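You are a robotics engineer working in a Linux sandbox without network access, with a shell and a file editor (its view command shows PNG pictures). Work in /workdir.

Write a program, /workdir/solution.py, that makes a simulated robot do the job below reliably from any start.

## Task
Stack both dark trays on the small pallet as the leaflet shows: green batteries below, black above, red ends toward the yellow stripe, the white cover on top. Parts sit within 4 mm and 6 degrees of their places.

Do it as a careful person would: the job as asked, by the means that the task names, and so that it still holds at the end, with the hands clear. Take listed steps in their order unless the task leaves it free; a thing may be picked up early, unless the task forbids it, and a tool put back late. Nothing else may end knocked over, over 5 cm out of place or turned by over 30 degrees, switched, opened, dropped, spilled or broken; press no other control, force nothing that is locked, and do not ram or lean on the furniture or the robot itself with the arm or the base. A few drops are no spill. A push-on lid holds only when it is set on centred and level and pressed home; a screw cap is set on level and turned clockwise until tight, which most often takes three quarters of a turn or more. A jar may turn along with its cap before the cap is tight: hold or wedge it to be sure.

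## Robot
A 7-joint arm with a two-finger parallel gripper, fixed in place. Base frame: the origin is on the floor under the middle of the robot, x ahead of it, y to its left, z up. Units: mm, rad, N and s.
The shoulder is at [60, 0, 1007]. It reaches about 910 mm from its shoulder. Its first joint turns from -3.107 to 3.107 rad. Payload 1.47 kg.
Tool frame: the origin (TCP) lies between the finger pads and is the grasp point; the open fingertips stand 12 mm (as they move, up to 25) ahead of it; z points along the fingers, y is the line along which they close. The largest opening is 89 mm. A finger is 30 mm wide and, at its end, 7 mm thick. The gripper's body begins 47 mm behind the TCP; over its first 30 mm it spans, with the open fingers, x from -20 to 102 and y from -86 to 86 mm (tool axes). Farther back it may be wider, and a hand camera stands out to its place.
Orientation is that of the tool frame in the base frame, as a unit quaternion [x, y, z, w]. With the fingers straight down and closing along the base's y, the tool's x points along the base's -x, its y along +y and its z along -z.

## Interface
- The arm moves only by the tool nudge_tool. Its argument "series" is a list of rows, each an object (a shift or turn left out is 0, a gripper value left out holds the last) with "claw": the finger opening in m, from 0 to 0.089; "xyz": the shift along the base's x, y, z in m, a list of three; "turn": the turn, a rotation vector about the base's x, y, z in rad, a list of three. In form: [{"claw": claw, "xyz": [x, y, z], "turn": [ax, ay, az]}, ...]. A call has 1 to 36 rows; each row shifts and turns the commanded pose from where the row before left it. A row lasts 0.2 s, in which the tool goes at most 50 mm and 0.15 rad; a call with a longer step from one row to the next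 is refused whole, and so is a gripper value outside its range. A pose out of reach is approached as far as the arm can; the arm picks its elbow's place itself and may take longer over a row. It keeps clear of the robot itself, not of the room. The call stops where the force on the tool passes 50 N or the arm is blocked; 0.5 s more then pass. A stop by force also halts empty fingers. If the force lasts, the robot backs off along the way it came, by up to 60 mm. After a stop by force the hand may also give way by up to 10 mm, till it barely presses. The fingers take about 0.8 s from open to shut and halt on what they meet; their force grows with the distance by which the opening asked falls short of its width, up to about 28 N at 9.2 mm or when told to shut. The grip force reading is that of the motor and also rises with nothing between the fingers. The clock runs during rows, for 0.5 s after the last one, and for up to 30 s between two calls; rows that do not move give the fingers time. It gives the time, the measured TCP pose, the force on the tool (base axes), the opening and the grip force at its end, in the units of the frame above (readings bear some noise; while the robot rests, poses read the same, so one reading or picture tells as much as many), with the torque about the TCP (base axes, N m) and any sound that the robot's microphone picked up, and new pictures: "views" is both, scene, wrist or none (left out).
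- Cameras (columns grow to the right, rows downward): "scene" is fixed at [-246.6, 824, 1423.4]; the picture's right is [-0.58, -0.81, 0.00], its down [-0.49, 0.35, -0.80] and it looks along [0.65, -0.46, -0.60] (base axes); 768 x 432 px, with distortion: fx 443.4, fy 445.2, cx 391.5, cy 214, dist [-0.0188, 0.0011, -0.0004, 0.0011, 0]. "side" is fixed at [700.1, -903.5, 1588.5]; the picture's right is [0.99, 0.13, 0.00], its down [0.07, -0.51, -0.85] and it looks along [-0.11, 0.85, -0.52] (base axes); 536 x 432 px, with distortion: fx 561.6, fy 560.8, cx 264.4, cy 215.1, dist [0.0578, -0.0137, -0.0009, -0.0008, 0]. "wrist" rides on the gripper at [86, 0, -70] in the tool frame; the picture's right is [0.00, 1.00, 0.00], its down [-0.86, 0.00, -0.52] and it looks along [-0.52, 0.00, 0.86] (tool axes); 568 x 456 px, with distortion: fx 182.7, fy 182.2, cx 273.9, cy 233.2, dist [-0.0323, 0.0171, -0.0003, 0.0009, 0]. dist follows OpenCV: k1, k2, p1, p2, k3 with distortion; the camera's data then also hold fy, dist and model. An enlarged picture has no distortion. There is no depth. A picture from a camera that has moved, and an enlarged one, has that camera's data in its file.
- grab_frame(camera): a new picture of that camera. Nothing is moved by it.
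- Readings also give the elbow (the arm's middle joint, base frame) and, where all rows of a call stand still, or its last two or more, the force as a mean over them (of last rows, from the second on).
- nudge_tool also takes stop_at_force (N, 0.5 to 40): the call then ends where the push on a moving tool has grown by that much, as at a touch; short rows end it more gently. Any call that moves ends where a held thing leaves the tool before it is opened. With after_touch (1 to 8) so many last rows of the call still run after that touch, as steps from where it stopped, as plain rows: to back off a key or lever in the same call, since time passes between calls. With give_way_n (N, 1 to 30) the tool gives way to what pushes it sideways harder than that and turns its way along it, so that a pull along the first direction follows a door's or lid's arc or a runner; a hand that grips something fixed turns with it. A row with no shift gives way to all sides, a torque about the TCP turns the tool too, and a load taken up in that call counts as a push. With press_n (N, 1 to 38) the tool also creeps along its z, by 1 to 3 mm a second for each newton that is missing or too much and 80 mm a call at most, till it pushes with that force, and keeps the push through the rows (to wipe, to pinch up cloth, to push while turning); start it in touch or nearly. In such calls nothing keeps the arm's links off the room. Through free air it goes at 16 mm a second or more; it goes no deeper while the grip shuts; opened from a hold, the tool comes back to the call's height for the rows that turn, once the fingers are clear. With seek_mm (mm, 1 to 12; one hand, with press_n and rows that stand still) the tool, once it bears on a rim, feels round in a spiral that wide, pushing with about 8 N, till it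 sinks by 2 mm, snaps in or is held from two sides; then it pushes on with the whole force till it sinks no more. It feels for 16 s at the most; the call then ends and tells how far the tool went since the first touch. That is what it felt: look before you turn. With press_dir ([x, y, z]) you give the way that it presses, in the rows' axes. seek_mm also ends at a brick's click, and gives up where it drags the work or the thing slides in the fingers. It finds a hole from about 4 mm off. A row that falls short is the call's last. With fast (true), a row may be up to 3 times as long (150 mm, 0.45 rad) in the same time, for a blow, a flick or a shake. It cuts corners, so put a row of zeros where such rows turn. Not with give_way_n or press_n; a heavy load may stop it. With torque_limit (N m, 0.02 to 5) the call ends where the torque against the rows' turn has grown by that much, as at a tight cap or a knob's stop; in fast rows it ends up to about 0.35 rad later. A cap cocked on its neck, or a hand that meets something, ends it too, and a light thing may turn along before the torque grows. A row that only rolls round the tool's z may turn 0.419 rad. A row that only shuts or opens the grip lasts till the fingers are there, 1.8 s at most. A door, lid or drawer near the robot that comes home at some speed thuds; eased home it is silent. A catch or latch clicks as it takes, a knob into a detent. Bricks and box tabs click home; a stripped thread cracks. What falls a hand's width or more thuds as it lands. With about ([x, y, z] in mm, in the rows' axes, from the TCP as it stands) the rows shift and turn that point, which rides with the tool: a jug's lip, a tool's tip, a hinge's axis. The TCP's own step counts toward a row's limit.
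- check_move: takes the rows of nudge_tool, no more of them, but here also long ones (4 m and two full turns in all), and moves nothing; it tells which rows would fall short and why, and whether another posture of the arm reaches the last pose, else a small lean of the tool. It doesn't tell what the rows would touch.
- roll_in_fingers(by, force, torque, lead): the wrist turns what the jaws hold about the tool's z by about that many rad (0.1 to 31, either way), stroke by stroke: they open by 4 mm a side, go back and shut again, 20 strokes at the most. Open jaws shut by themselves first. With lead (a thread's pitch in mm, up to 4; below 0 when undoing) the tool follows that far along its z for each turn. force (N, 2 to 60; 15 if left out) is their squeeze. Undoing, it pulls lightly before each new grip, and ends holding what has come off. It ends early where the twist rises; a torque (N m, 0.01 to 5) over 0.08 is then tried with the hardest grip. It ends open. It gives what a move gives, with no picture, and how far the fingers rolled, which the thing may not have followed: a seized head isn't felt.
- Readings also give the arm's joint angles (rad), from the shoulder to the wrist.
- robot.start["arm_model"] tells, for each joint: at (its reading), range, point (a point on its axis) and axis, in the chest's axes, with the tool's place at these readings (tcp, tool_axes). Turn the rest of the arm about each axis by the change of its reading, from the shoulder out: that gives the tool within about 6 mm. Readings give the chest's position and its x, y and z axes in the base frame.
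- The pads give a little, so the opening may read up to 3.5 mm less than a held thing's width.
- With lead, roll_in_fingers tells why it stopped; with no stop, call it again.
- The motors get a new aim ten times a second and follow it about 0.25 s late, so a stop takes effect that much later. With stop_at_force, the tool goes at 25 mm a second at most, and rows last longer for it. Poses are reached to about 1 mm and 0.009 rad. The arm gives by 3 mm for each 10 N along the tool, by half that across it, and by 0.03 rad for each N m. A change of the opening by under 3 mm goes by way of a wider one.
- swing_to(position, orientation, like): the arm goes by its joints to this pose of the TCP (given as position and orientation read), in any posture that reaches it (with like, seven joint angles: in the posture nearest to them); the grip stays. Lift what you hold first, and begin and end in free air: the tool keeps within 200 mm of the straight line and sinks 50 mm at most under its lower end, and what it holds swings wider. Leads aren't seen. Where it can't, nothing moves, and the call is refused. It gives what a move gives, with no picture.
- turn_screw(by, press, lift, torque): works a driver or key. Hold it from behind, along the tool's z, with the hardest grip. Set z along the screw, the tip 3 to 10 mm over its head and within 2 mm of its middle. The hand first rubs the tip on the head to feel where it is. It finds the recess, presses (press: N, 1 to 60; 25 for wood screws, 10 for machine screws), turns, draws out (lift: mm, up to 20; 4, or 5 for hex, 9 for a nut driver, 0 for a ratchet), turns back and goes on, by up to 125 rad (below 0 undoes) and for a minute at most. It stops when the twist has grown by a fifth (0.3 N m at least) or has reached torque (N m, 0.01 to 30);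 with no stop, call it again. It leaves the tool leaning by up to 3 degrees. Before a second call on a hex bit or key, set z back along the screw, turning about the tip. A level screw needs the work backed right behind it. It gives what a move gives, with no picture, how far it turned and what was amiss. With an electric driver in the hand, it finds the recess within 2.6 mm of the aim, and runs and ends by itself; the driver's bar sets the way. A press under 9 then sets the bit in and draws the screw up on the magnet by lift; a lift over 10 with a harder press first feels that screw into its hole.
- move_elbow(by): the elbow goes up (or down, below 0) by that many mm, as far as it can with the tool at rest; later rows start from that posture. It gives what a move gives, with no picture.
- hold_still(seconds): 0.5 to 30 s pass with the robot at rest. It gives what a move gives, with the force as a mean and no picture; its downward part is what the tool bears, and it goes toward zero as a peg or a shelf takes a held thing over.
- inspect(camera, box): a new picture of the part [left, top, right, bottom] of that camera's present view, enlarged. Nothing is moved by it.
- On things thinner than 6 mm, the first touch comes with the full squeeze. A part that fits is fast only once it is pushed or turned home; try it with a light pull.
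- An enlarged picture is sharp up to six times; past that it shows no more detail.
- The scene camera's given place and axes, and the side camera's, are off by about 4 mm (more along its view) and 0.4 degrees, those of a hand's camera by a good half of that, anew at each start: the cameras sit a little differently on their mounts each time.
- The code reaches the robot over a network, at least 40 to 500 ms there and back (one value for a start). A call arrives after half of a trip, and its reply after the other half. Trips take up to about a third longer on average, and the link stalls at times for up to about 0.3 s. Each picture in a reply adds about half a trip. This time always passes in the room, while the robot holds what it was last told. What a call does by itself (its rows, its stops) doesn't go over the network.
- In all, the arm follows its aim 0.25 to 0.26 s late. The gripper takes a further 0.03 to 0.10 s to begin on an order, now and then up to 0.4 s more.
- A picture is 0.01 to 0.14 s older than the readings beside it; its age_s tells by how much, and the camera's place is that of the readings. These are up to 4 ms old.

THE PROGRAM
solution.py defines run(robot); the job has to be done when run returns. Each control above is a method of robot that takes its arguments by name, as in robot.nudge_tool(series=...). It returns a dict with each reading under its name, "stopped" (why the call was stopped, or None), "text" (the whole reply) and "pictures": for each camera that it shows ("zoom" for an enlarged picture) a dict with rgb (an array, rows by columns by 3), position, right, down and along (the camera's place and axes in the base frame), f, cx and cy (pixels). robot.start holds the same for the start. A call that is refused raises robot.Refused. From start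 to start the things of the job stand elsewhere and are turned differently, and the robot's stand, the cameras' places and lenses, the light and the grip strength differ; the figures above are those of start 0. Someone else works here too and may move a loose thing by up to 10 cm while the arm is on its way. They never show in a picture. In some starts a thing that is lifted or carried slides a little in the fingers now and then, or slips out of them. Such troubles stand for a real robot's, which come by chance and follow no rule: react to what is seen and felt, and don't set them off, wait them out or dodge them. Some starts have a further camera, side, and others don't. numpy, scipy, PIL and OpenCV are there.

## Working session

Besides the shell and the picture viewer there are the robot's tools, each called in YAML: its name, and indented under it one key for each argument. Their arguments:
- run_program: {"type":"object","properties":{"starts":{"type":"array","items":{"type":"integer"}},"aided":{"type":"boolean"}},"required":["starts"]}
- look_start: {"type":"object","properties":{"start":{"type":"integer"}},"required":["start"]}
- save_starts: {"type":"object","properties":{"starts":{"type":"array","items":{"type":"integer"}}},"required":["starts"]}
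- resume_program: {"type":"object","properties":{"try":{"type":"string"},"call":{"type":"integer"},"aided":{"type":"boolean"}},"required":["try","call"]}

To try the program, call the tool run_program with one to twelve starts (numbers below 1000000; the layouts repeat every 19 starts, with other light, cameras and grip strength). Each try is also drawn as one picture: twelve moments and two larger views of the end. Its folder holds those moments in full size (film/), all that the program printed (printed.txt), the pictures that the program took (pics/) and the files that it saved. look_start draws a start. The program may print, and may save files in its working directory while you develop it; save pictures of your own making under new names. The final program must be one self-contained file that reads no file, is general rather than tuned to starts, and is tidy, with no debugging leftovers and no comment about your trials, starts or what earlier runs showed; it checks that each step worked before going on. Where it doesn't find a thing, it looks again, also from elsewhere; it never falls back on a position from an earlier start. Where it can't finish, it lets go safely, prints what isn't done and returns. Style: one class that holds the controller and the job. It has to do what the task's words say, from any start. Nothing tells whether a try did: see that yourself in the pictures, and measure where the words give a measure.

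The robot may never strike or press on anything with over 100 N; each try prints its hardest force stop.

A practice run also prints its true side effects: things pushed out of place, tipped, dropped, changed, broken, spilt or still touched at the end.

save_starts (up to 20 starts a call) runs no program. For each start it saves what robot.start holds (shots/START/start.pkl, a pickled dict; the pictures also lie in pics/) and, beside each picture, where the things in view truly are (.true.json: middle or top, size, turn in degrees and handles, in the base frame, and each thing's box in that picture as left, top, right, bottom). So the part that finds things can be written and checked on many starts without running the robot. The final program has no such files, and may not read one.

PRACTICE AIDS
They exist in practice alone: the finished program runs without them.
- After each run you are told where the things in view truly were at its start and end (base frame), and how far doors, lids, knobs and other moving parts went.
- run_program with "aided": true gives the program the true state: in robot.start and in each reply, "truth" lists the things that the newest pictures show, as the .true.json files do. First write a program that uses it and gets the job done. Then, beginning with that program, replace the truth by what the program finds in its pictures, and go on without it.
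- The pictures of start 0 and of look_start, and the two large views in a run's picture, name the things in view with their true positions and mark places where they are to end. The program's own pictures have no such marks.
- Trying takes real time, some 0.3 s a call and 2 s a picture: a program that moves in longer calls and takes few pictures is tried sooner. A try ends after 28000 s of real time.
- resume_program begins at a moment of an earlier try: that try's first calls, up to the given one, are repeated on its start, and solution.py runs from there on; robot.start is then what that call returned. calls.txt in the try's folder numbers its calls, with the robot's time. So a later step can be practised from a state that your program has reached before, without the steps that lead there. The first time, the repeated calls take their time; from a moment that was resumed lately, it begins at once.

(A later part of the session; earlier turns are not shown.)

View /workdir/v/m.png

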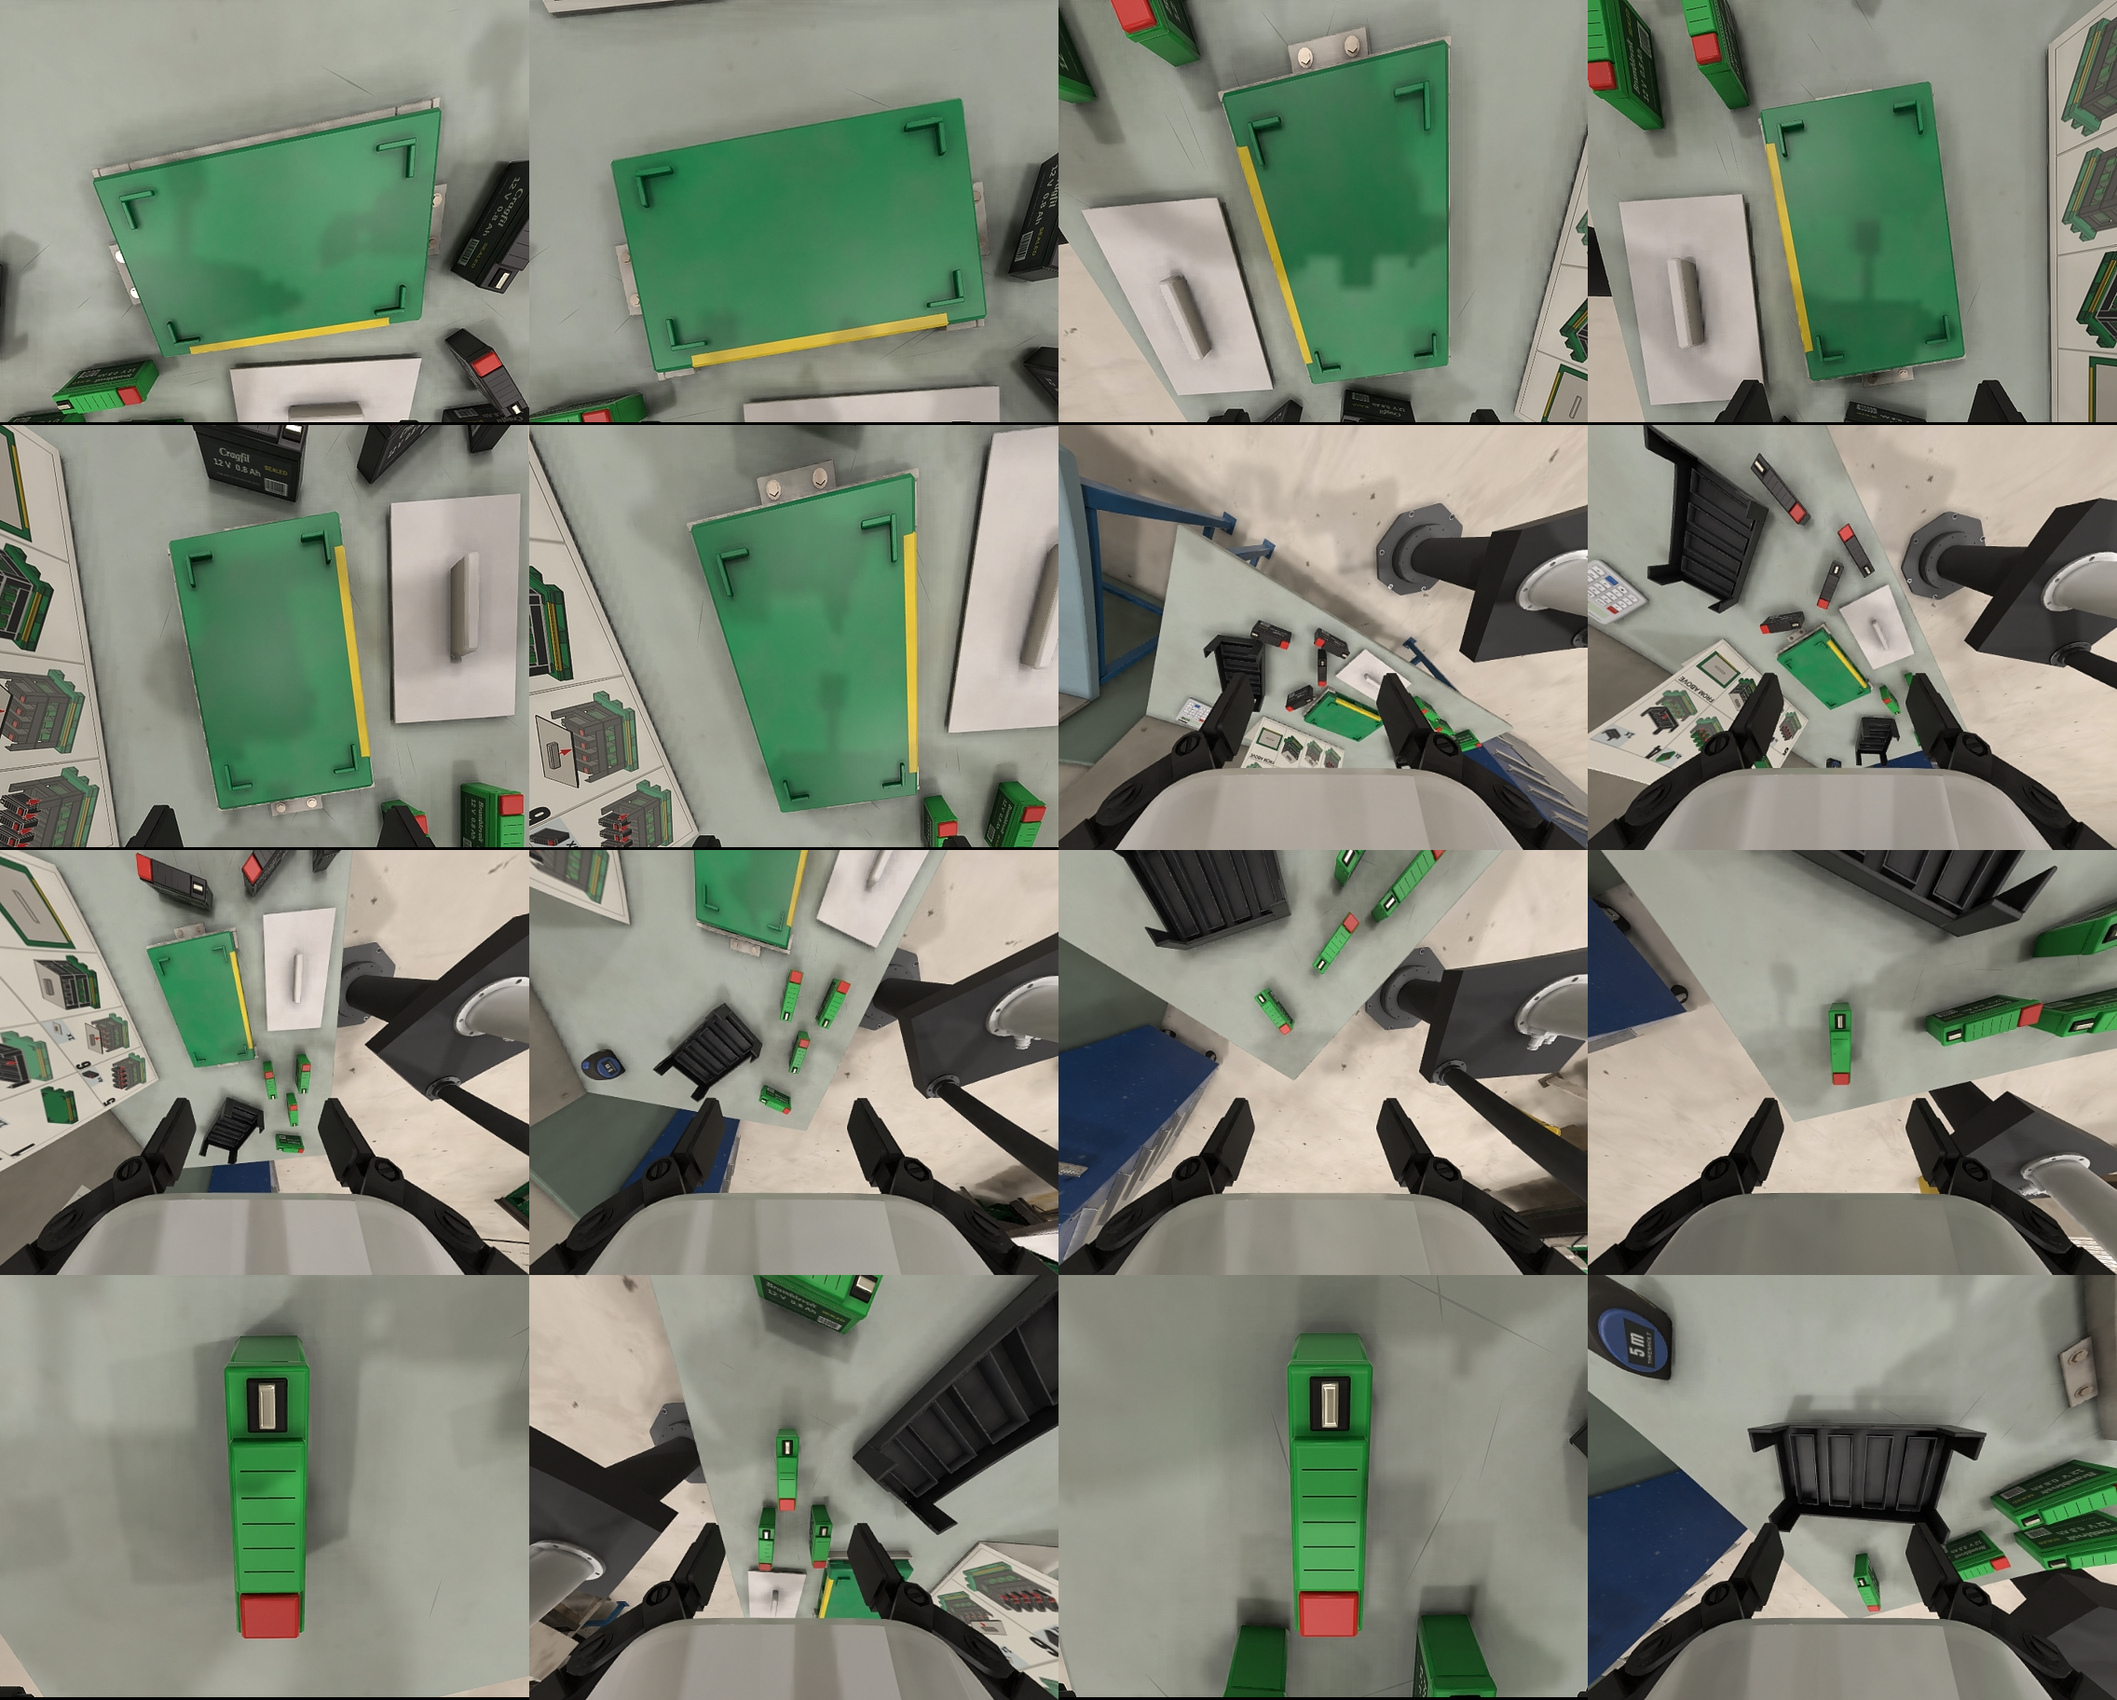

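run_program:
  starts: [20,21,22,23,25,27,28,30,31,34,35,36]
  aided: true

```text
start 20: the program ran to its end; ended at 89 s after 45 calls; force stops 0; side effects: none; picture: runs/008_start20/film.png
truly, at the start (base frame, mm): dark pocket tray middle [313.0, 514.0, 780.0], turned -39.0 degrees; slim green battery middle [323.0, 289.0, 769.0], turned 41.0 degrees; slim green battery middle [254.0, 359.0, 769.0], turned -129.0 degrees; slim green battery middle [209.0, 276.0, 769.0], turned -51.0 degrees; slim green battery middle [111.0, 426.0, 769.0], turned 34.0 degrees; dark pocket tray middle [843.0, 147.0, 780.0], turned 39.0 degrees; slim black battery middle [512.0, 2.0, 769.0], turned 57.0 degrees; slim black battery middle [667.0, 21.0, 769.0], turned 156.0 degrees; slim black battery middle [579.0, -60.0, 769.0], turned 69.0 degrees; slim black battery middle [699.0, -151.0, 769.0], turned -101.0 degrees; stack cover middle [393.0, 130.0, 759.0], turned -32.0 degrees; small pallet middle [548.0, 265.0, 763.0], turned -45.0 degrees; leaflet middle [675.0, 523.0, 873.0], turned -40.0 degrees
truly, at the end (base frame, mm): dark pocket tray middle [313.0, 514.0, 780.0], turned -39.0 degrees; slim green battery middle [323.0, 289.0, 769.0], turned 41.0 degrees; slim green battery middle [254.0, 359.0, 769.0], turned -129.0 degrees; slim green battery middle [209.0, 276.0, 769.0], turned -51.0 degrees; slim green battery middle [111.0, 426.0, 769.0], turned 34.0 degrees; dark pocket tray middle [843.0, 147.0, 780.0], turned 39.0 degrees; slim black battery middle [512.0, 2.0, 769.0], turned 57.0 degrees; slim black battery middle [667.0, 21.0, 769.0], turned 156.0 degrees; slim black battery middle [579.0, -60.0, 769.0], turned 69.0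 degrees; slim black battery middle [699.0, -151.0, 769.0], turned -101.0 degrees; stack cover middle [393.0, 130.0, 759.0], turned -32.0 degrees; small pallet middle [548.0, 265.0, 763.0], turned -45.0 degrees
err [-1.6 -0.6 -2.9] [ 0.3  0.3 -0.3] j [0.44, 0.18, 0.08, 1.81, -0.01, 1.16, 0.01] elbow [152.9, 47.4, 1288.1] tw -0.01 spare 152
pallet [546.1 266.3 741. ] 0.9676880222841223
err [-0.2  1.2  1.8] [-0.3 -0.1  0.1] j [0.51, -0.3, -0.01, 2.58, -0.0, 0.43, -0.01] elbow [27.1, -18.2, 1303.3] tw 0.01 spare 346
err [ 1.8 -0.9  0.2] [-0.1  0.1  0.1] j [0.59, 0.29, -0.17, 1.65, 0.05, 1.21, -1.68] elbow [174.3, 67.8, 1272.2] tw 1.64 spare 122
err [1.3 0.1 1.2] [ 0.  -0.1 -0.4] j [0.26, 0.46, -0.15, 1.51, 0.48, 1.37, -2.1] elbow [232.8, 40.5, 1244.9] tw 1.77 spare 100
err [-1.8  1.5 -0.1] [-0.3  0.   0.1] j [1.14, 0.46, -0.35, 1.55, -0.28, 1.3, 1.96] elbow [146.2, 153.9, 1247.8] tw -1.75 spare 105
err [0.1 0.3 1.3] [-0.2 -0.3  0.1] j [0.85, 0.29, -0.34, 1.66, 0.1, 1.2, 1.55] elbow [159.0, 84.3, 1270.5] tw -1.61 spare 124
pallet [548.8 264.4 739.1] -45.4811925458365 mount [ 1.6 -3.2  0.6] [-3.7  1.   9.1] 0.8484697341918945
err [ 0.4 -3.5 -2.6] [ 0.6 -0.1 -0.2] j [0.27, 0.29, -0.74, 1.44, 0.21, 1.49, 1.43] elbow [186.5, -2.5, 1276.8] tw -1.57 spare 85
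err [-0.6  4.2  2.6] [-0.6 -0.1 -0.2] j [0.55, 0.25, -0.53, 1.43, 0.12, 1.49, 1.5] elbow [174.8, 35.8, 1279.4] tw -1.58 spare 84
err [-1.  -0.3  0. ] [ 0.4 -0.2  0.3] j [0.84, 0.23, -0.38, 1.45, 0.09, 1.47, 1.5] elbow [151.4, 71.3, 1280.8] tw -1.57 spare 88
err [ 2.  -4.2 -0.2] [-0.   0.2 -0. ] j [1.06, 0.22, -0.17, 1.45, 0.04, 1.48, 1.54] elbow [126.6, 98.1, 1284.5] tw -1.56 spare 86
err [1.6 2.  1.1] [-0.2 -0.1 -0. ] j [1.3, 0.24, 0.06, 1.42, -0.02, 1.49, 1.58] elbow [88.1, 116.2, 1283.0] tw -1.57 spare 82
err [-4.4  1.7 -1.1] [ 0.1  0.  -0. ] j [1.38, -0.05, 0.08, 2.29, 0.01, 0.9, 0.86] elbow [60.8, 36.3, 1301.1] tw -0.87 spare 267
err [ 1.6 -3.  -0.1] [ 0.1  0.1 -0.1] j [1.17, 0.39, -0.07, 1.7, 0.03, 1.05, 0.2] elbow [124.2, 144.8, 1257.5] tw -0.22 spare 132
err [-0.3  1.   1.5] [-0.1 -0.1  0.2] j [1.09, -0.46, -0.01, 2.66, -0.01, 0.94, 1.97] elbow [23.0, -75.2, 1293.4] tw -1.97 spare 369
err [-0.6  1.2 -3.6] [-0.1  0.1 -0.1] j [0.96, -0.31, -0.58, 2.56, -0.22, 0.87, 1.11] elbow [54.5, -57.3, 1301.4] tw -0.94 spare 340
err [2.6 0.8 1.2] [ 0.  -0.1  0.1] j [0.38, 1.1, -0.52, 0.72, 0.53, 1.0, 0.91] elbow [333.5, 82.4, 1099.2] tw -1.07 spare 10
err [-0.3 -2.4  1.6] [ 0.1 -0.1  0.1] j [0.14, 0.52, -0.14, 1.52, 0.08, 1.11, -2.74] elbow [249.5, 17.6, 1236.3] tw 2.69 spare 99
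err [-0.4  3.7 -0.4] [-0.2  0.1  0.1] j [0.22, 0.02, -0.2, 2.21, 0.0, 0.92, -0.98] elbow [118.5, 4.2, 1297.8] tw 0.98 spare 246

start 21: the program ran to its end; ended at 77 s after 44 calls; force stops 0; side effects: none; picture: runs/008_start21/film.png
truly, at the start (base frame, mm): dark pocket tray middle [325.0, 752.0, 780.0], turned -28.0 degrees; slim green battery middle [310.0, 415.0, 769.0], turned 87.0 degrees; slim green battery middle [400.0, 535.0, 769.0], turned -120.0 degrees; slim green battery middle [195.0, 515.0, 769.0], turned 124.0 degrees; slim green battery middle [256.0, 631.0, 769.0], turned -29.0 degrees; dark pocket tray middle [816.0, 248.0, 780.0], turned -50.0 degrees; slim black battery middle [582.0, 178.0, 769.0], turned 42.0 degrees; slim black battery middle [631.0, 162.0, 769.0], turned 42.0 degrees; slim black battery middle [760.0, 108.0, 769.0], turned 160.0 degrees; slim black battery middle [753.0, -31.0, 769.0], turned -110.0 degrees; stack cover middle [464.0, 302.0, 759.0], turned -40.0 degrees; small pallet middle [583.0, 442.0, 763.0], turned -45.0 degrees
truly, at the end (base frame, mm): dark pocket tray middle [325.0, 752.0, 780.0], turned -28.0 degrees; slim green battery middle [310.0, 415.0, 769.0], turned 87.0 degrees; slim green battery middle [400.0, 535.0, 769.0], turned -120.0 degrees; slim green battery middle [195.0, 515.0, 769.0], turned 124.0 degrees; slim green battery middle [256.0, 631.0, 769.0], turned -29.0 degrees; dark pocket tray middle [816.0, 248.0, 780.0], turned -50.0 degrees; slim black battery middle [582.0, 178.0, 769.0], turned 42.0 degrees; slim black battery middle [631.0, 162.0, 769.0], turned 42.0 degrees; slim black battery middle [760.0, 108.0, 769.0], turned 160.0 degrees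; slim black battery middle [753.0, -31.0, 769.0], turned -110.0 degrees; stack cover middle [464.0, 302.0, 759.0], turned -40.0 degrees; small pallet middle [583.0, 442.0, 763.0], turned -45.0 degrees
err [ 0.2  0.3 -1.6] [-0.1  0.1 -0. ] j [0.68, 0.7, 0.02, 1.03, -0.02, 1.41, 0.01] elbow [236.2, 144.9, 1196.3] tw -0.0 spare 32
pallet [582.1 443.8 739.6] 0.8908077994428967
err [-0.4 -1.2 -0.4] [ 0.2 -0.3  0.2] j [0.68, 0.12, 0.03, 2.14, -0.03, 0.44, 0.04] elbow [124.6, 58.1, 1289.4] tw -0.01 spare 229
err [-0.4  0.4 -0.5] [-0.2 -0.1 -0.2] j [0.57, 0.86, 0.21, 0.78, -0.16, 1.48, -1.53] elbow [269.2, 149.3, 1158.1] tw 1.59 spare 12
err [-0.1  1.4  3. ] [ 0.1 -0.1  0.1] j [0.25, 0.96, 0.38, 0.77, 0.13, 1.45, -1.82] elbow [314.0, 84.5, 1135.7] tw 1.73 spare 11
err [-0.4 -1.3 -2.7] [-0.  -0.  -0.1] j [1.22, 0.96, -0.51, 0.81, -0.02, 1.41, 1.83] elbow [177.3, 240.9, 1135.3] tw -1.77 spare 14
err [1.  0.8 1.2] [ 0.2 -0.1  0.1] j [0.89, 0.87, -0.34, 0.77, 0.26, 1.49, 1.54] elbow [234.8, 185.7, 1157.4] tw -1.63 spare 12
pallet [583.1 442.2 738.1] -44.614553781035085 mount [ 0.5 -0.8  0.7] [-1.3  4.3 -1.4] 1.3629133701324463
err [-0.9 -1.5 -0.4] [ 0.2 -0.   0.1] j [0.44, 0.27, -0.71, 1.44, 0.18, 1.49, 1.44] elbow [182.5, 18.3, 1278.0] tw -1.57 spare 86
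err [ 0.1 -0.5 -1. ] [-0.4  0.  -0.5] j [0.74, 0.26, -0.56, 1.44, 0.13, 1.48, 1.49] elbow [166.2, 57.9, 1276.3] tw -1.58 spare 85
err [0.2 1.8 1.8] [-0.2  0.2  0.4] j [0.97, 0.24, -0.33, 1.42, 0.08, 1.49, 1.52] elbow [142.9, 86.2, 1280.6] tw -1.57 spare 82
err [-0.5  0.7 -0.7] [ 0.1 -0.1  0.1] j [1.2, 0.22, -0.11, 1.44, 0.02, 1.47, 1.56] elbow [107.6, 105.8, 1282.5] tw -1.57 spare 86
err [ 0.6 -1.6 -1.4] [ 0.1  0.2 -0.3] j [1.49, 0.22, 0.04, 1.46, -0.0, 1.47, 1.58] elbow [67.8, 111.1, 1281.1] tw -1.57 spare 88
err [ 0.7 -1.   1.8] [-0.2 -0.1  0.1] j [1.21, 0.26, 0.12, 1.89, -0.04, 1.0, -0.83] elbow [98.3, 121.9, 1276.3] tw 0.85 spare 170
err [-1.9  3.8 -0.7] [0.2 0.2 0.2] j [1.18, 0.76, 0.16, 1.14, -0.11, 1.25, -1.31] elbow [144.6, 224.3, 1185.2] tw 1.36 spare 44
err [-0.2 -2.1  0.2] [-0.4  0.1 -0.2] j [1.27, 1.02, -0.09, 0.8, 0.09, 0.92, 0.12] elbow [145.4, 262.1, 1114.0] tw -0.15 spare 13
err [ 1.1  1.9 -1.4] [-0.1  0.   0.2] j [1.17, 0.24, -0.56, 2.02, 0.16, 0.92, 1.23] elbow [130.8, 93.6, 1283.8] tw -1.34 spare 199
err [ 1.  -0.5  1.9] [ 0.4  0.3 -0.3] j [0.82, 0.38, -0.56, 1.79, 0.24, 1.04, -0.56] elbow [178.1, 88.2, 1263.4] tw 0.4 spare 150
err [-0.8 -2.7 -1.5] [-0.  -0.2  0.1] j [0.5, 1.05, -0.43, 0.8, 0.44, 0.95, -0.54] elbow [315.1, 109.8, 1111.0] tw 0.39 spare 14
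err [ 0.5 -0.2  1.3] [-0.1 -0.   0.2] j [0.71, 0.53, -0.54, 1.58, 0.29, 1.11, -0.64] elbow [217.2, 99.0, 1233.2] tw 0.46 spare 111

start 22: the program ran to its end; ended at 89 s after 45 calls; force stops 0; side effects: none; picture: runs/008_start22/film.png
truly, at the start (base frame, mm): dark pocket tray middle [315.0, 735.0, 780.0], turned -166.0 degrees; slim green battery middle [198.0, 478.0, 769.0], turned -134.0 degrees; slim green battery middle [64.0, 640.0, 769.0], turned -83.0 degrees; slim green battery middle [104.0, 550.0, 769.0], turned 32.0 degrees; slim green battery middle [146.0, 505.0, 769.0], turned 40.0 degrees; dark pocket tray middle [795.0, 223.0, 780.0], turned 32.0 degrees; slim black battery middle [564.0, 278.0, 769.0], turned 142.0 degrees; slim black battery middle [532.0, 187.0, 769.0], turned -127.0 degrees; slim black battery middle [686.0, 46.0, 769.0], turned 125.0 degrees; slim black battery middle [560.0, 53.0, 769.0], turned -28.0 degrees; stack cover middle [331.0, 348.0, 759.0], turned -47.0 degrees; small pallet middle [477.0, 477.0, 763.0], turned -45.0 degrees
truly, at the end (base frame, mm): dark pocket tray middle [315.0, 735.0, 780.0], turned -166.0 degrees; slim green battery middle [198.0, 478.0, 769.0], turned -134.0 degrees; slim green battery middle [64.0, 640.0, 769.0], turned -83.0 degrees; slim green battery middle [104.0, 550.0, 769.0], turned 32.0 degrees; slim green battery middle [146.0, 505.0, 769.0], turned 40.0 degrees; dark pocket tray middle [795.0, 223.0, 780.0], turned 32.0 degrees; slim black battery middle [564.0, 278.0, 769.0], turned 142.0 degrees; slim black battery middle [532.0, 187.0, 769.0], turned -127.0 degrees; slim black battery middle [686.0, 46.0, 769.0], turned 125.0 degrees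; slim black battery middle [560.0, 53.0, 769.0], turned -28.0 degrees; stack cover middle [331.0, 348.0, 759.0], turned -47.0 degrees; calculator middle [1032.0, 354.0, 750.0], turned -53.0 degrees; leaflet middle [768.0, 624.0, 873.0], turned -43.0 degrees; small pallet middle [477.0, 477.0, 763.0], turned -45.0 degrees
err [-2.1 -0.6  0. ] [-0.1  0.1 -0.1] j [0.94, 0.44, -0.11, 1.44, 0.05, 1.27, -0.03] elbow [164.7, 135.1, 1247.9] tw -0.0 spare 85
pallet [474.6 477.5 739.4] 0.9743732590529245
err [ 1.7  0.3 -0.7] [0.  0.1 0.4] j [0.96, -0.03, -0.11, 2.33, 0.0, 0.41, -0.0] elbow [88.8, 33.0, 1301.2] tw 0.01 spare 275
err [ 1.1 -0.3  0.3] [ 0.1  0.1 -0.2] j [0.84, 0.59, -0.04, 1.2, 0.03, 1.35, -1.63] elbow [201.1, 153.1, 1220.2] tw 1.61 spare 52
err [-1.1  0.5  0.7] [0.5 0.1 0. ] j [0.49, 0.76, 0.07, 1.06, 0.38, 1.47, -1.94] elbow [266.4, 115.9, 1185.2] tw 1.74 spare 36
err [ 0.8 -1.3  0.8] [ 0.5  0.  -0. ] j [1.54, 0.85, -0.68, 1.06, 0.06, 1.43, 1.74] elbow [103.1, 245.1, 1169.0] tw -1.74 spare 35
err [0.6 0.6 0.6] [-0.1  0.  -0.1] j [1.26, 0.66, -0.56, 1.19, 0.34, 1.39, 1.45] elbow [151.3, 196.7, 1214.5] tw -1.62 spare 51
pallet [476.7 477.3 738.5] -45.36881920366738 mount [ 0.5 -1.  -0.1] [2.  1.1 6.9] 0.9723372459411621
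err [-1.7 -0.3 -0.8] [0.3 0.3 0.3] j [0.78, 0.34, -0.96, 1.44, 0.28, 1.51, 1.38] elbow [181.4, 57.8, 1273.8] tw -1.57 spare 86
err [ 1.9 -0.8  0.2] [-0.  -0.2 -0.1] j [1.08, 0.3, -0.79, 1.44, 0.21, 1.49, 1.43] elbow [150.3, 85.5, 1274.4] tw -1.57 spare 85
err [-2.1  0.7  0.8] [-0.4 -0.1  0.2] j [1.38, 0.26, -0.63, 1.44, 0.15, 1.49, 1.47] elbow [114.9, 108.9, 1277.9] tw -1.57 spare 85
err [-0.2 -1.1  0.3] [0.1 0.2 0.1] j [1.67, 0.24, -0.48, 1.44, 0.12, 1.48, 1.49] elbow [72.6, 114.7, 1278.2] tw -1.57 spare 86
err [2.2 0.4 0.9] [ 0.2  0.1 -0.2] j [1.88, 0.22, -0.23, 1.44, 0.05, 1.48, 1.54] elbow [34.3, 114.3, 1280.6] tw -1.57 spare 86
err [-1.3  1.9  0.7] [-0.1  0.1  0.2] j [1.88, 0.7, -0.46, 1.29, 0.31, 1.22, 2.84] elbow [14.4, 222.3, 1203.9] tw -3.01 spare 64
err [-1.  -1.6 -1. ] [ 0.  -0.1 -0.1] j [1.7, 0.33, -0.23, 1.81, 0.09, 1.01, 0.87] elbow [54.6, 144.1, 1269.8] tw -0.94 spare 154
err [ 0.5  1.1 -1.5] [-0.2 -0.2  0. ] j [1.25, 1.02, -0.03, 0.76, 0.02, 1.03, -0.59] elbow [148.5, 261.3, 1114.3] tw 0.58 spare 11
err [ 2.3  0.9 -0.3] [ 0.2  0.2 -0.2] j [0.93, 0.01, -0.02, 2.26, 0.01, 0.87, -1.42] elbow [95.9, 45.4, 1300.7] tw 1.41 spare 260
err [-1.1 -0.5  1.9] [-0.2  0.1  0.3] j [0.72, 0.41, -0.25, 1.68, 0.11, 1.06, -2.05] elbow [193.5, 99.5, 1254.8] tw 1.98 spare 129
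err [ 0.7 -1.8  0.3] [-0.1 -0.1 -0.1] j [1.09, 0.26, -0.76, 1.99, 0.21, 0.98, 2.44] elbow [145.7, 80.7, 1282.6] tw -2.59 spare 194
err [-1.   2.3  0.4] [ 0.1 -0.   0.1] j [0.46, 1.03, -0.39, 0.78, 0.37, 1.1, 1.18] elbow [313.6, 101.5, 1116.0] tw -1.31 spare 12

start 23: the program ran to its end; ended at 87 s after 44 calls; force stops 0; side effects: none; picture: runs/008_start23/film.png
truly, at the start (base frame, mm): dark pocket tray middle [292.0, 617.0, 780.0], turned -150.0 degrees; slim green battery middle [413.0, 557.0, 769.0], turned -142.0 degrees; slim green battery middle [369.0, 351.0, 769.0], turned -156.0 degrees; slim green battery middle [279.0, 421.0, 769.0], turned 54.0 degrees; slim green battery middle [321.0, 287.0, 769.0], turned 138.0 degrees; dark pocket tray middle [861.0, 170.0, 780.0], turned -2.0 degrees; slim black battery middle [585.0, 42.0, 769.0], turned 30.0 degrees; slim black battery middle [675.0, 54.0, 769.0], turned 42.0 degrees; slim black battery middle [781.0, 11.0, 769.0], turned 130.0 degrees; slim black battery middle [789.0, -137.0, 769.0], turned -105.0 degrees; stack cover middle [482.0, 187.0, 759.0], turned -50.0 degrees
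truly, at the end (base frame, mm): dark pocket tray middle [292.0, 617.0, 780.0], turned -150.0 degrees; slim green battery middle [413.0, 557.0, 769.0], turned -142.0 degrees; slim green battery middle [369.0, 351.0, 769.0], turned -156.0 degrees; slim green battery middle [279.0, 421.0, 769.0], turned 54.0 degrees; slim green battery middle [321.0, 287.0, 769.0], turned 138.0 degrees; dark pocket tray middle [861.0, 170.0, 780.0], turned -2.0 degrees; slim black battery middle [585.0, 42.0, 769.0], turned 30.0 degrees; slim black battery middle [675.0, 54.0, 769.0], turned 42.0 degrees; slim black battery middle [781.0, 11.0, 769.0], turned 130.0 degrees; slim black battery middle [789.0, -137.0, 769.0], turned -105.0 degrees; stack cover middle [482.0, 187.0, 759.0], turned -50.0 degrees; small pallet middle [619.0, 336.0, 763.0], turned -45.0 degrees
err [1.  0.1 0.3] [-0.2 -0.3 -0.3] j [0.54, 0.53, -0.0, 1.3, -0.0, 1.31, 0.01] elbow [224.1, 97.9, 1234.4] tw -0.01 spare 64
pallet [620.2 337.2 736.2] 0.9699164345403897
err [-1.2  0.4  0.4] [-0.3 -0.4 -0. ] j [0.54, 0.03, 0.0, 2.26, -0.03, 0.42, 0.03] elbow [111.1, 33.0, 1296.4] tw -0.01 spare 259
err [ 0.5  0.1 -0.5] [-0.6  0.3 -0.1] j [0.42, 0.71, 0.13, 1.02, -0.1, 1.43, -1.57] elbow [269.9, 102.3, 1194.2] tw 1.61 spare 31
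err [ 0.2  0.4 -0.7] [ 0.4 -0.2  0. ] j [0.1, 0.9, 0.27, 0.86, 0.22, 1.52, -1.85] elbow [314.1, 40.0, 1147.7] tw 1.73 spare 17
err [ 0.5 -1.5 -1. ] [ 0.2 -0.1 -0.2] j [1.09, 0.95, -0.54, 0.83, 0.0, 1.52, 1.77] elbow [205.5, 218.4, 1139.9] tw -1.74 spare 15
err [-1.1  0.7  0.9] [0.  0.  0.1] j [0.82, 0.72, -0.41, 1.04, 0.27, 1.42, 1.5] elbow [233.7, 155.5, 1191.7] tw -1.62 spare 33
pallet [618.1 336.1 738.4] -43.82057393221458 mount [-0.5  3.3 -1.5] [  0.2   7.5 -19.8] 1.004439353942871
err [-0.2  0.2  0.3] [0.1 0.1 0.2] j [0.38, 0.31, -0.84, 1.43, 0.23, 1.5, 1.42] elbow [187.9, 6.5, 1274.9] tw -1.57 spare 85
err [-0.3 -0.4 -0.1] [-0.2  0.1 -0.2] j [0.64, 0.27, -0.63, 1.44, 0.15, 1.49, 1.47] elbow [172.6, 46.0, 1278.3] tw -1.57 spare 85
err [1.8 0.2 0.4] [ 0.1  0.1 -0.1] j [0.88, 0.25, -0.41, 1.43, 0.1, 1.49, 1.5] elbow [150.6, 79.1, 1281.9] tw -1.57 spare 84
err [ 0.1 -1.1  0.7] [0.  0.1 0.1] j [1.19, 0.23, -0.28, 1.44, 0.06, 1.48, 1.52] elbow [116.9, 103.0, 1280.4] tw -1.57 spare 86
err [-0.4  0.3 -0.1] [-0.1 -0.1  0. ] j [1.42, 0.22, -0.05, 1.44, 0.01, 1.48, 1.56] elbow [80.4, 116.2, 1281.2] tw -1.57 spare 85
err [-0.7  0.1 -0.8] [0.1 0.1 0.2] j [1.08, 0.74, 0.21, 1.16, -0.14, 1.26, -0.82] elbow [161.1, 210.9, 1189.2] tw 0.89 spare 47
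err [-0.2 -0.7  0.6] [-0.2  0.3  0. ] j [0.97, 0.09, 0.12, 2.12, -0.01, 0.94, 0.15] elbow [99.0, 68.3, 1293.6] tw -0.15 spare 224
err [-0.1  1.3  0.4] [ 0.1 -0.1  0.1] j [1.01, 0.73, -0.01, 1.17, 0.01, 1.24, 0.34] elbow [184.4, 198.7, 1191.2] tw -0.34 spare 47
err [ 0.8 -0.8 -0.3] [ 0.2  0.2 -0.2] j [0.69, 0.07, -0.28, 2.19, 0.03, 0.88, 1.27] elbow [125.4, 35.5, 1296.0] tw -1.29 spare 242
err [ 0.5 -0.2 -0.9] [ 0.4 -0.1  0.2] j [0.18, 1.06, 0.06, 0.78, -0.06, 0.78, -1.31] elbow [333.6, 53.8, 1106.1] tw 1.33 spare 12
err [-1.2  0.1  0.5] [-0.   0.4 -0.1] j [0.19, 0.56, -0.13, 1.45, 0.08, 1.14, -0.69] elbow [254.0, 28.1, 1227.8] tw 0.64 spare 88
err [ 0.7  0.2 -0.1] [ 0.1 -0.2  0. ] j [0.21, 0.25, -0.14, 1.91, 0.04, 0.98, -0.47] elbow [183.0, 17.5, 1279.9] tw 0.44 spare 176

start 25: the program ran to its end; ended at 106 s after 47 calls; force stops 0; side effects: none; picture: runs/008_start25/film.png
truly, at the start (base frame, mm): dark pocket tray middle [569.0, 242.0, 780.0], turned 92.0 degrees; slim green battery middle [416.0, 17.0, 769.0], turned 6.0 degrees; slim green battery middle [391.0, 117.0, 769.0], turned 1.0 degrees; slim green battery middle [381.0, 172.0, 769.0], turned -173.0 degrees; slim green battery middle [350.0, 235.0, 769.0], turned -161.0 degrees; dark pocket tray middle [566.0, -420.0, 780.0], turned 91.0 degrees; slim black battery middle [428.0, -345.0, 769.0], turned -168.0 degrees; slim black battery middle [342.0, -598.0, 769.0], turned -32.0 degrees; slim black battery middle [682.0, -374.0, 769.0], turned 60.0 degrees; slim black battery middle [514.0, -634.0, 769.0], turned -60.0 degrees; stack cover middle [401.0, -182.0, 759.0], turned -87.0 degrees; small pallet middle [575.0, -150.0, 763.0], turned -90.0 degrees; leaflet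 middle [819.0, -85.0, 873.0], turned -88.0 degrees
truly, at the end (base frame, mm): dark pocket tray middle [569.0, 242.0, 780.0], turned 92.0 degrees; slim green battery middle [416.0, 17.0, 769.0], turned 6.0 degrees; slim green battery middle [391.0, 117.0, 769.0], turned 1.0 degrees; slim green battery middle [381.0, 172.0, 769.0], turned -173.0 degrees; slim green battery middle [350.0, 235.0, 769.0], turned -161.0 degrees; dark pocket tray middle [566.0, -420.0, 780.0], turned 91.0 degrees; slim black battery middle [428.0, -345.0, 769.0], turned -168.0 degrees; slim black battery middle [342.0, -598.0, 769.0], turned -32.0 degrees; slim black battery middle [682.0, -374.0, 769.0], turned 60.0 degrees; slim black battery middle [514.0, -634.0, 769.0], turned -60.0 degrees; stack cover middle [401.0, -182.0, 759.0], turned -87.0 degrees; small pallet middle [575.0, -150.0, 763.0], turned -90.0 degrees
err [ 0.4 -0.6  0. ] [-0.1 -0.1 -0.1] j [-0.26, 0.13, -0.05, 1.86, 0.0, 1.15, -0.0] elbow [147.6, -27.5, 1291.3] tw -0.0 spare 164
pallet [ 574.3 -149.3  738.8] 0.9561111111111108
err [-0.7 -0.2 -0.1] [-0.2 -0.1  0. ] j [-0.26, -0.37, -0.01, 2.66, -0.06, 0.42, 0.09] elbow [1.4, 13.5, 1298.9] tw -0.03 spare 367
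err [ 0.6  0.6 -0.8] [-0.   0.4  0. ] j [-0.07, 0.23, -0.3, 1.75, 0.07, 1.18, -1.65] elbow [171.1, -24.5, 1279.7] tw 1.6 spare 141
err [0.2 0.2 0.7] [ 0.2 -0.1 -0. ] j [-0.4, 0.39, -0.3, 1.64, 0.53, 1.34, -2.13] elbow [201.1, -75.8, 1260.4] tw 1.74 spare 126
err [-0.3 -0.7  0.3] [ 0.1 -0.4  0.3] j [0.3, 0.41, -0.27, 1.61, -0.31, 1.29, 2.03] elbow [218.8, 35.9, 1253.8] tw -1.79 spare 117
err [-0.1 -0.1 -2.4] [-0.   0.4 -0.1] j [0.04, 0.24, -0.29, 1.74, 0.07, 1.18, 1.61] elbow [177.3, -9.0, 1280.0] tw -1.66 spare 140
pallet [ 574.9 -149.4  738.8] -89.8442615974739 mount [-1.7 -1.  -0.7] [-1.7  5.2 -0.1] 1.3418548107147217
err [ 0.2  0.1 -0.6] [ 0.2 -0.3  0.1] j [-0.56, 0.28, -0.71, 1.44, 0.19, 1.49, 1.45] elbow [143.0, -91.7, 1278.5] tw -1.57 spare 86
err [0.5 0.3 3.8] [-0.1  0.1 -0.2] j [-0.29, 0.25, -0.52, 1.43, 0.12, 1.5, 1.49] elbow [163.8, -57.8, 1277.9] tw -1.58 spare 83
err [-1.6 -1.4 -2.1] [-0.3  0.1 -0.1] j [-0.03, 0.23, -0.33, 1.45, 0.07, 1.47, 1.52] elbow [172.6, -21.9, 1284.2] tw -1.57 spare 88
err [ 0.1  0.4 -0.7] [0.1 0.1 0.2] j [0.22, 0.23, -0.13, 1.44, 0.03, 1.48, 1.55] elbow [176.2, 16.9, 1282.5] tw -1.57 spare 85
err [-0.6 -0.9  2.9] [0.  0.3 0.1] j [0.46, 0.22, 0.07, 1.43, -0.01, 1.49, 1.58] elbow [160.8, 54.9, 1279.7] tw -1.57 spare 84
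err [ 0.8  0.4 -2.7] [-0.2 -0.  -0.4] j [0.65, -0.23, 0.03, 2.48, 0.0, 0.89, -2.79] elbow [45.8, -8.1, 1304.4] tw 2.79 spare 318
err [1.5 1.3 2.1] [0.  0.  0.3] j [0.57, -0.27, -0.08, 2.5, -0.02, 0.91, -2.76] elbow [41.0, -18.8, 1303.2] tw 2.78 spare 324
err [-1.1 -0.5 -0.2] [-0.1 -0.  -0.4] j [0.45, 0.36, -0.0, 1.74, -0.0, 1.04, 0.42] elbow [199.9, 68.0, 1264.1] tw -0.42 spare 140
err [ 0.3  1.5 -1.5] [ 0.  -0.2  0.1] j [-0.03, -0.19, -0.45, 2.47, -0.1, 0.84, 1.11] elbow [49.6, -19.3, 1302.4] tw -1.03 spare 314
err [0.2 0.3 2.8] [ 0.1 -0.1 -0. ] j [-0.38, 1.0, -0.41, 0.77, 0.36, 1.31, 1.43] elbow [306.6, -117.1, 1126.3] tw -1.55 spare 12
err [ 0.7 -1.7 -1.2] [-0.1 -0.   0. ] j [-0.56, 0.74, -0.21, 1.17, 0.15, 1.25, -0.78] elbow [249.7, -130.3, 1190.7] tw 0.71 spare 47
err [ 0.2  0.1 -1.2] [0.3 0.  0.1] j [-0.19, 0.22, -0.6, 2.0, 0.15, 0.97, 2.07] elbow [161.7, -48.0, 1282.8] tw -2.18 spare 196

start 27: the program ran to its end; ended at 119 s after 47 calls; force stops 0; side effects: none; picture: runs/008_start27/film.png
truly, at the start (base frame, mm): dark pocket tray middle [365.0, 559.0, 780.0], turned 142.0 degrees; slim green battery middle [241.0, 297.0, 769.0], turned -129.0 degrees; slim green battery middle [291.0, 470.0, 769.0], turned -35.0 degrees; slim green battery middle [199.0, 367.0, 769.0], turned -145.0 degrees; slim green battery middle [167.0, 554.0, 769.0], turned -90.0 degrees; dark pocket tray middle [804.0, 149.0, 780.0], turned 89.0 degrees; slim black battery middle [725.0, -133.0, 769.0], turned -138.0 degrees; slim black battery middle [572.0, 50.0, 769.0], turned 21.0 degrees; slim black battery middle [605.0, -33.0, 769.0], turned -165.0 degrees; slim black battery middle [706.0, -58.0, 769.0], turned 42.0 degrees; stack cover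 middle [439.0, 196.0, 759.0], turned -45.0 degrees
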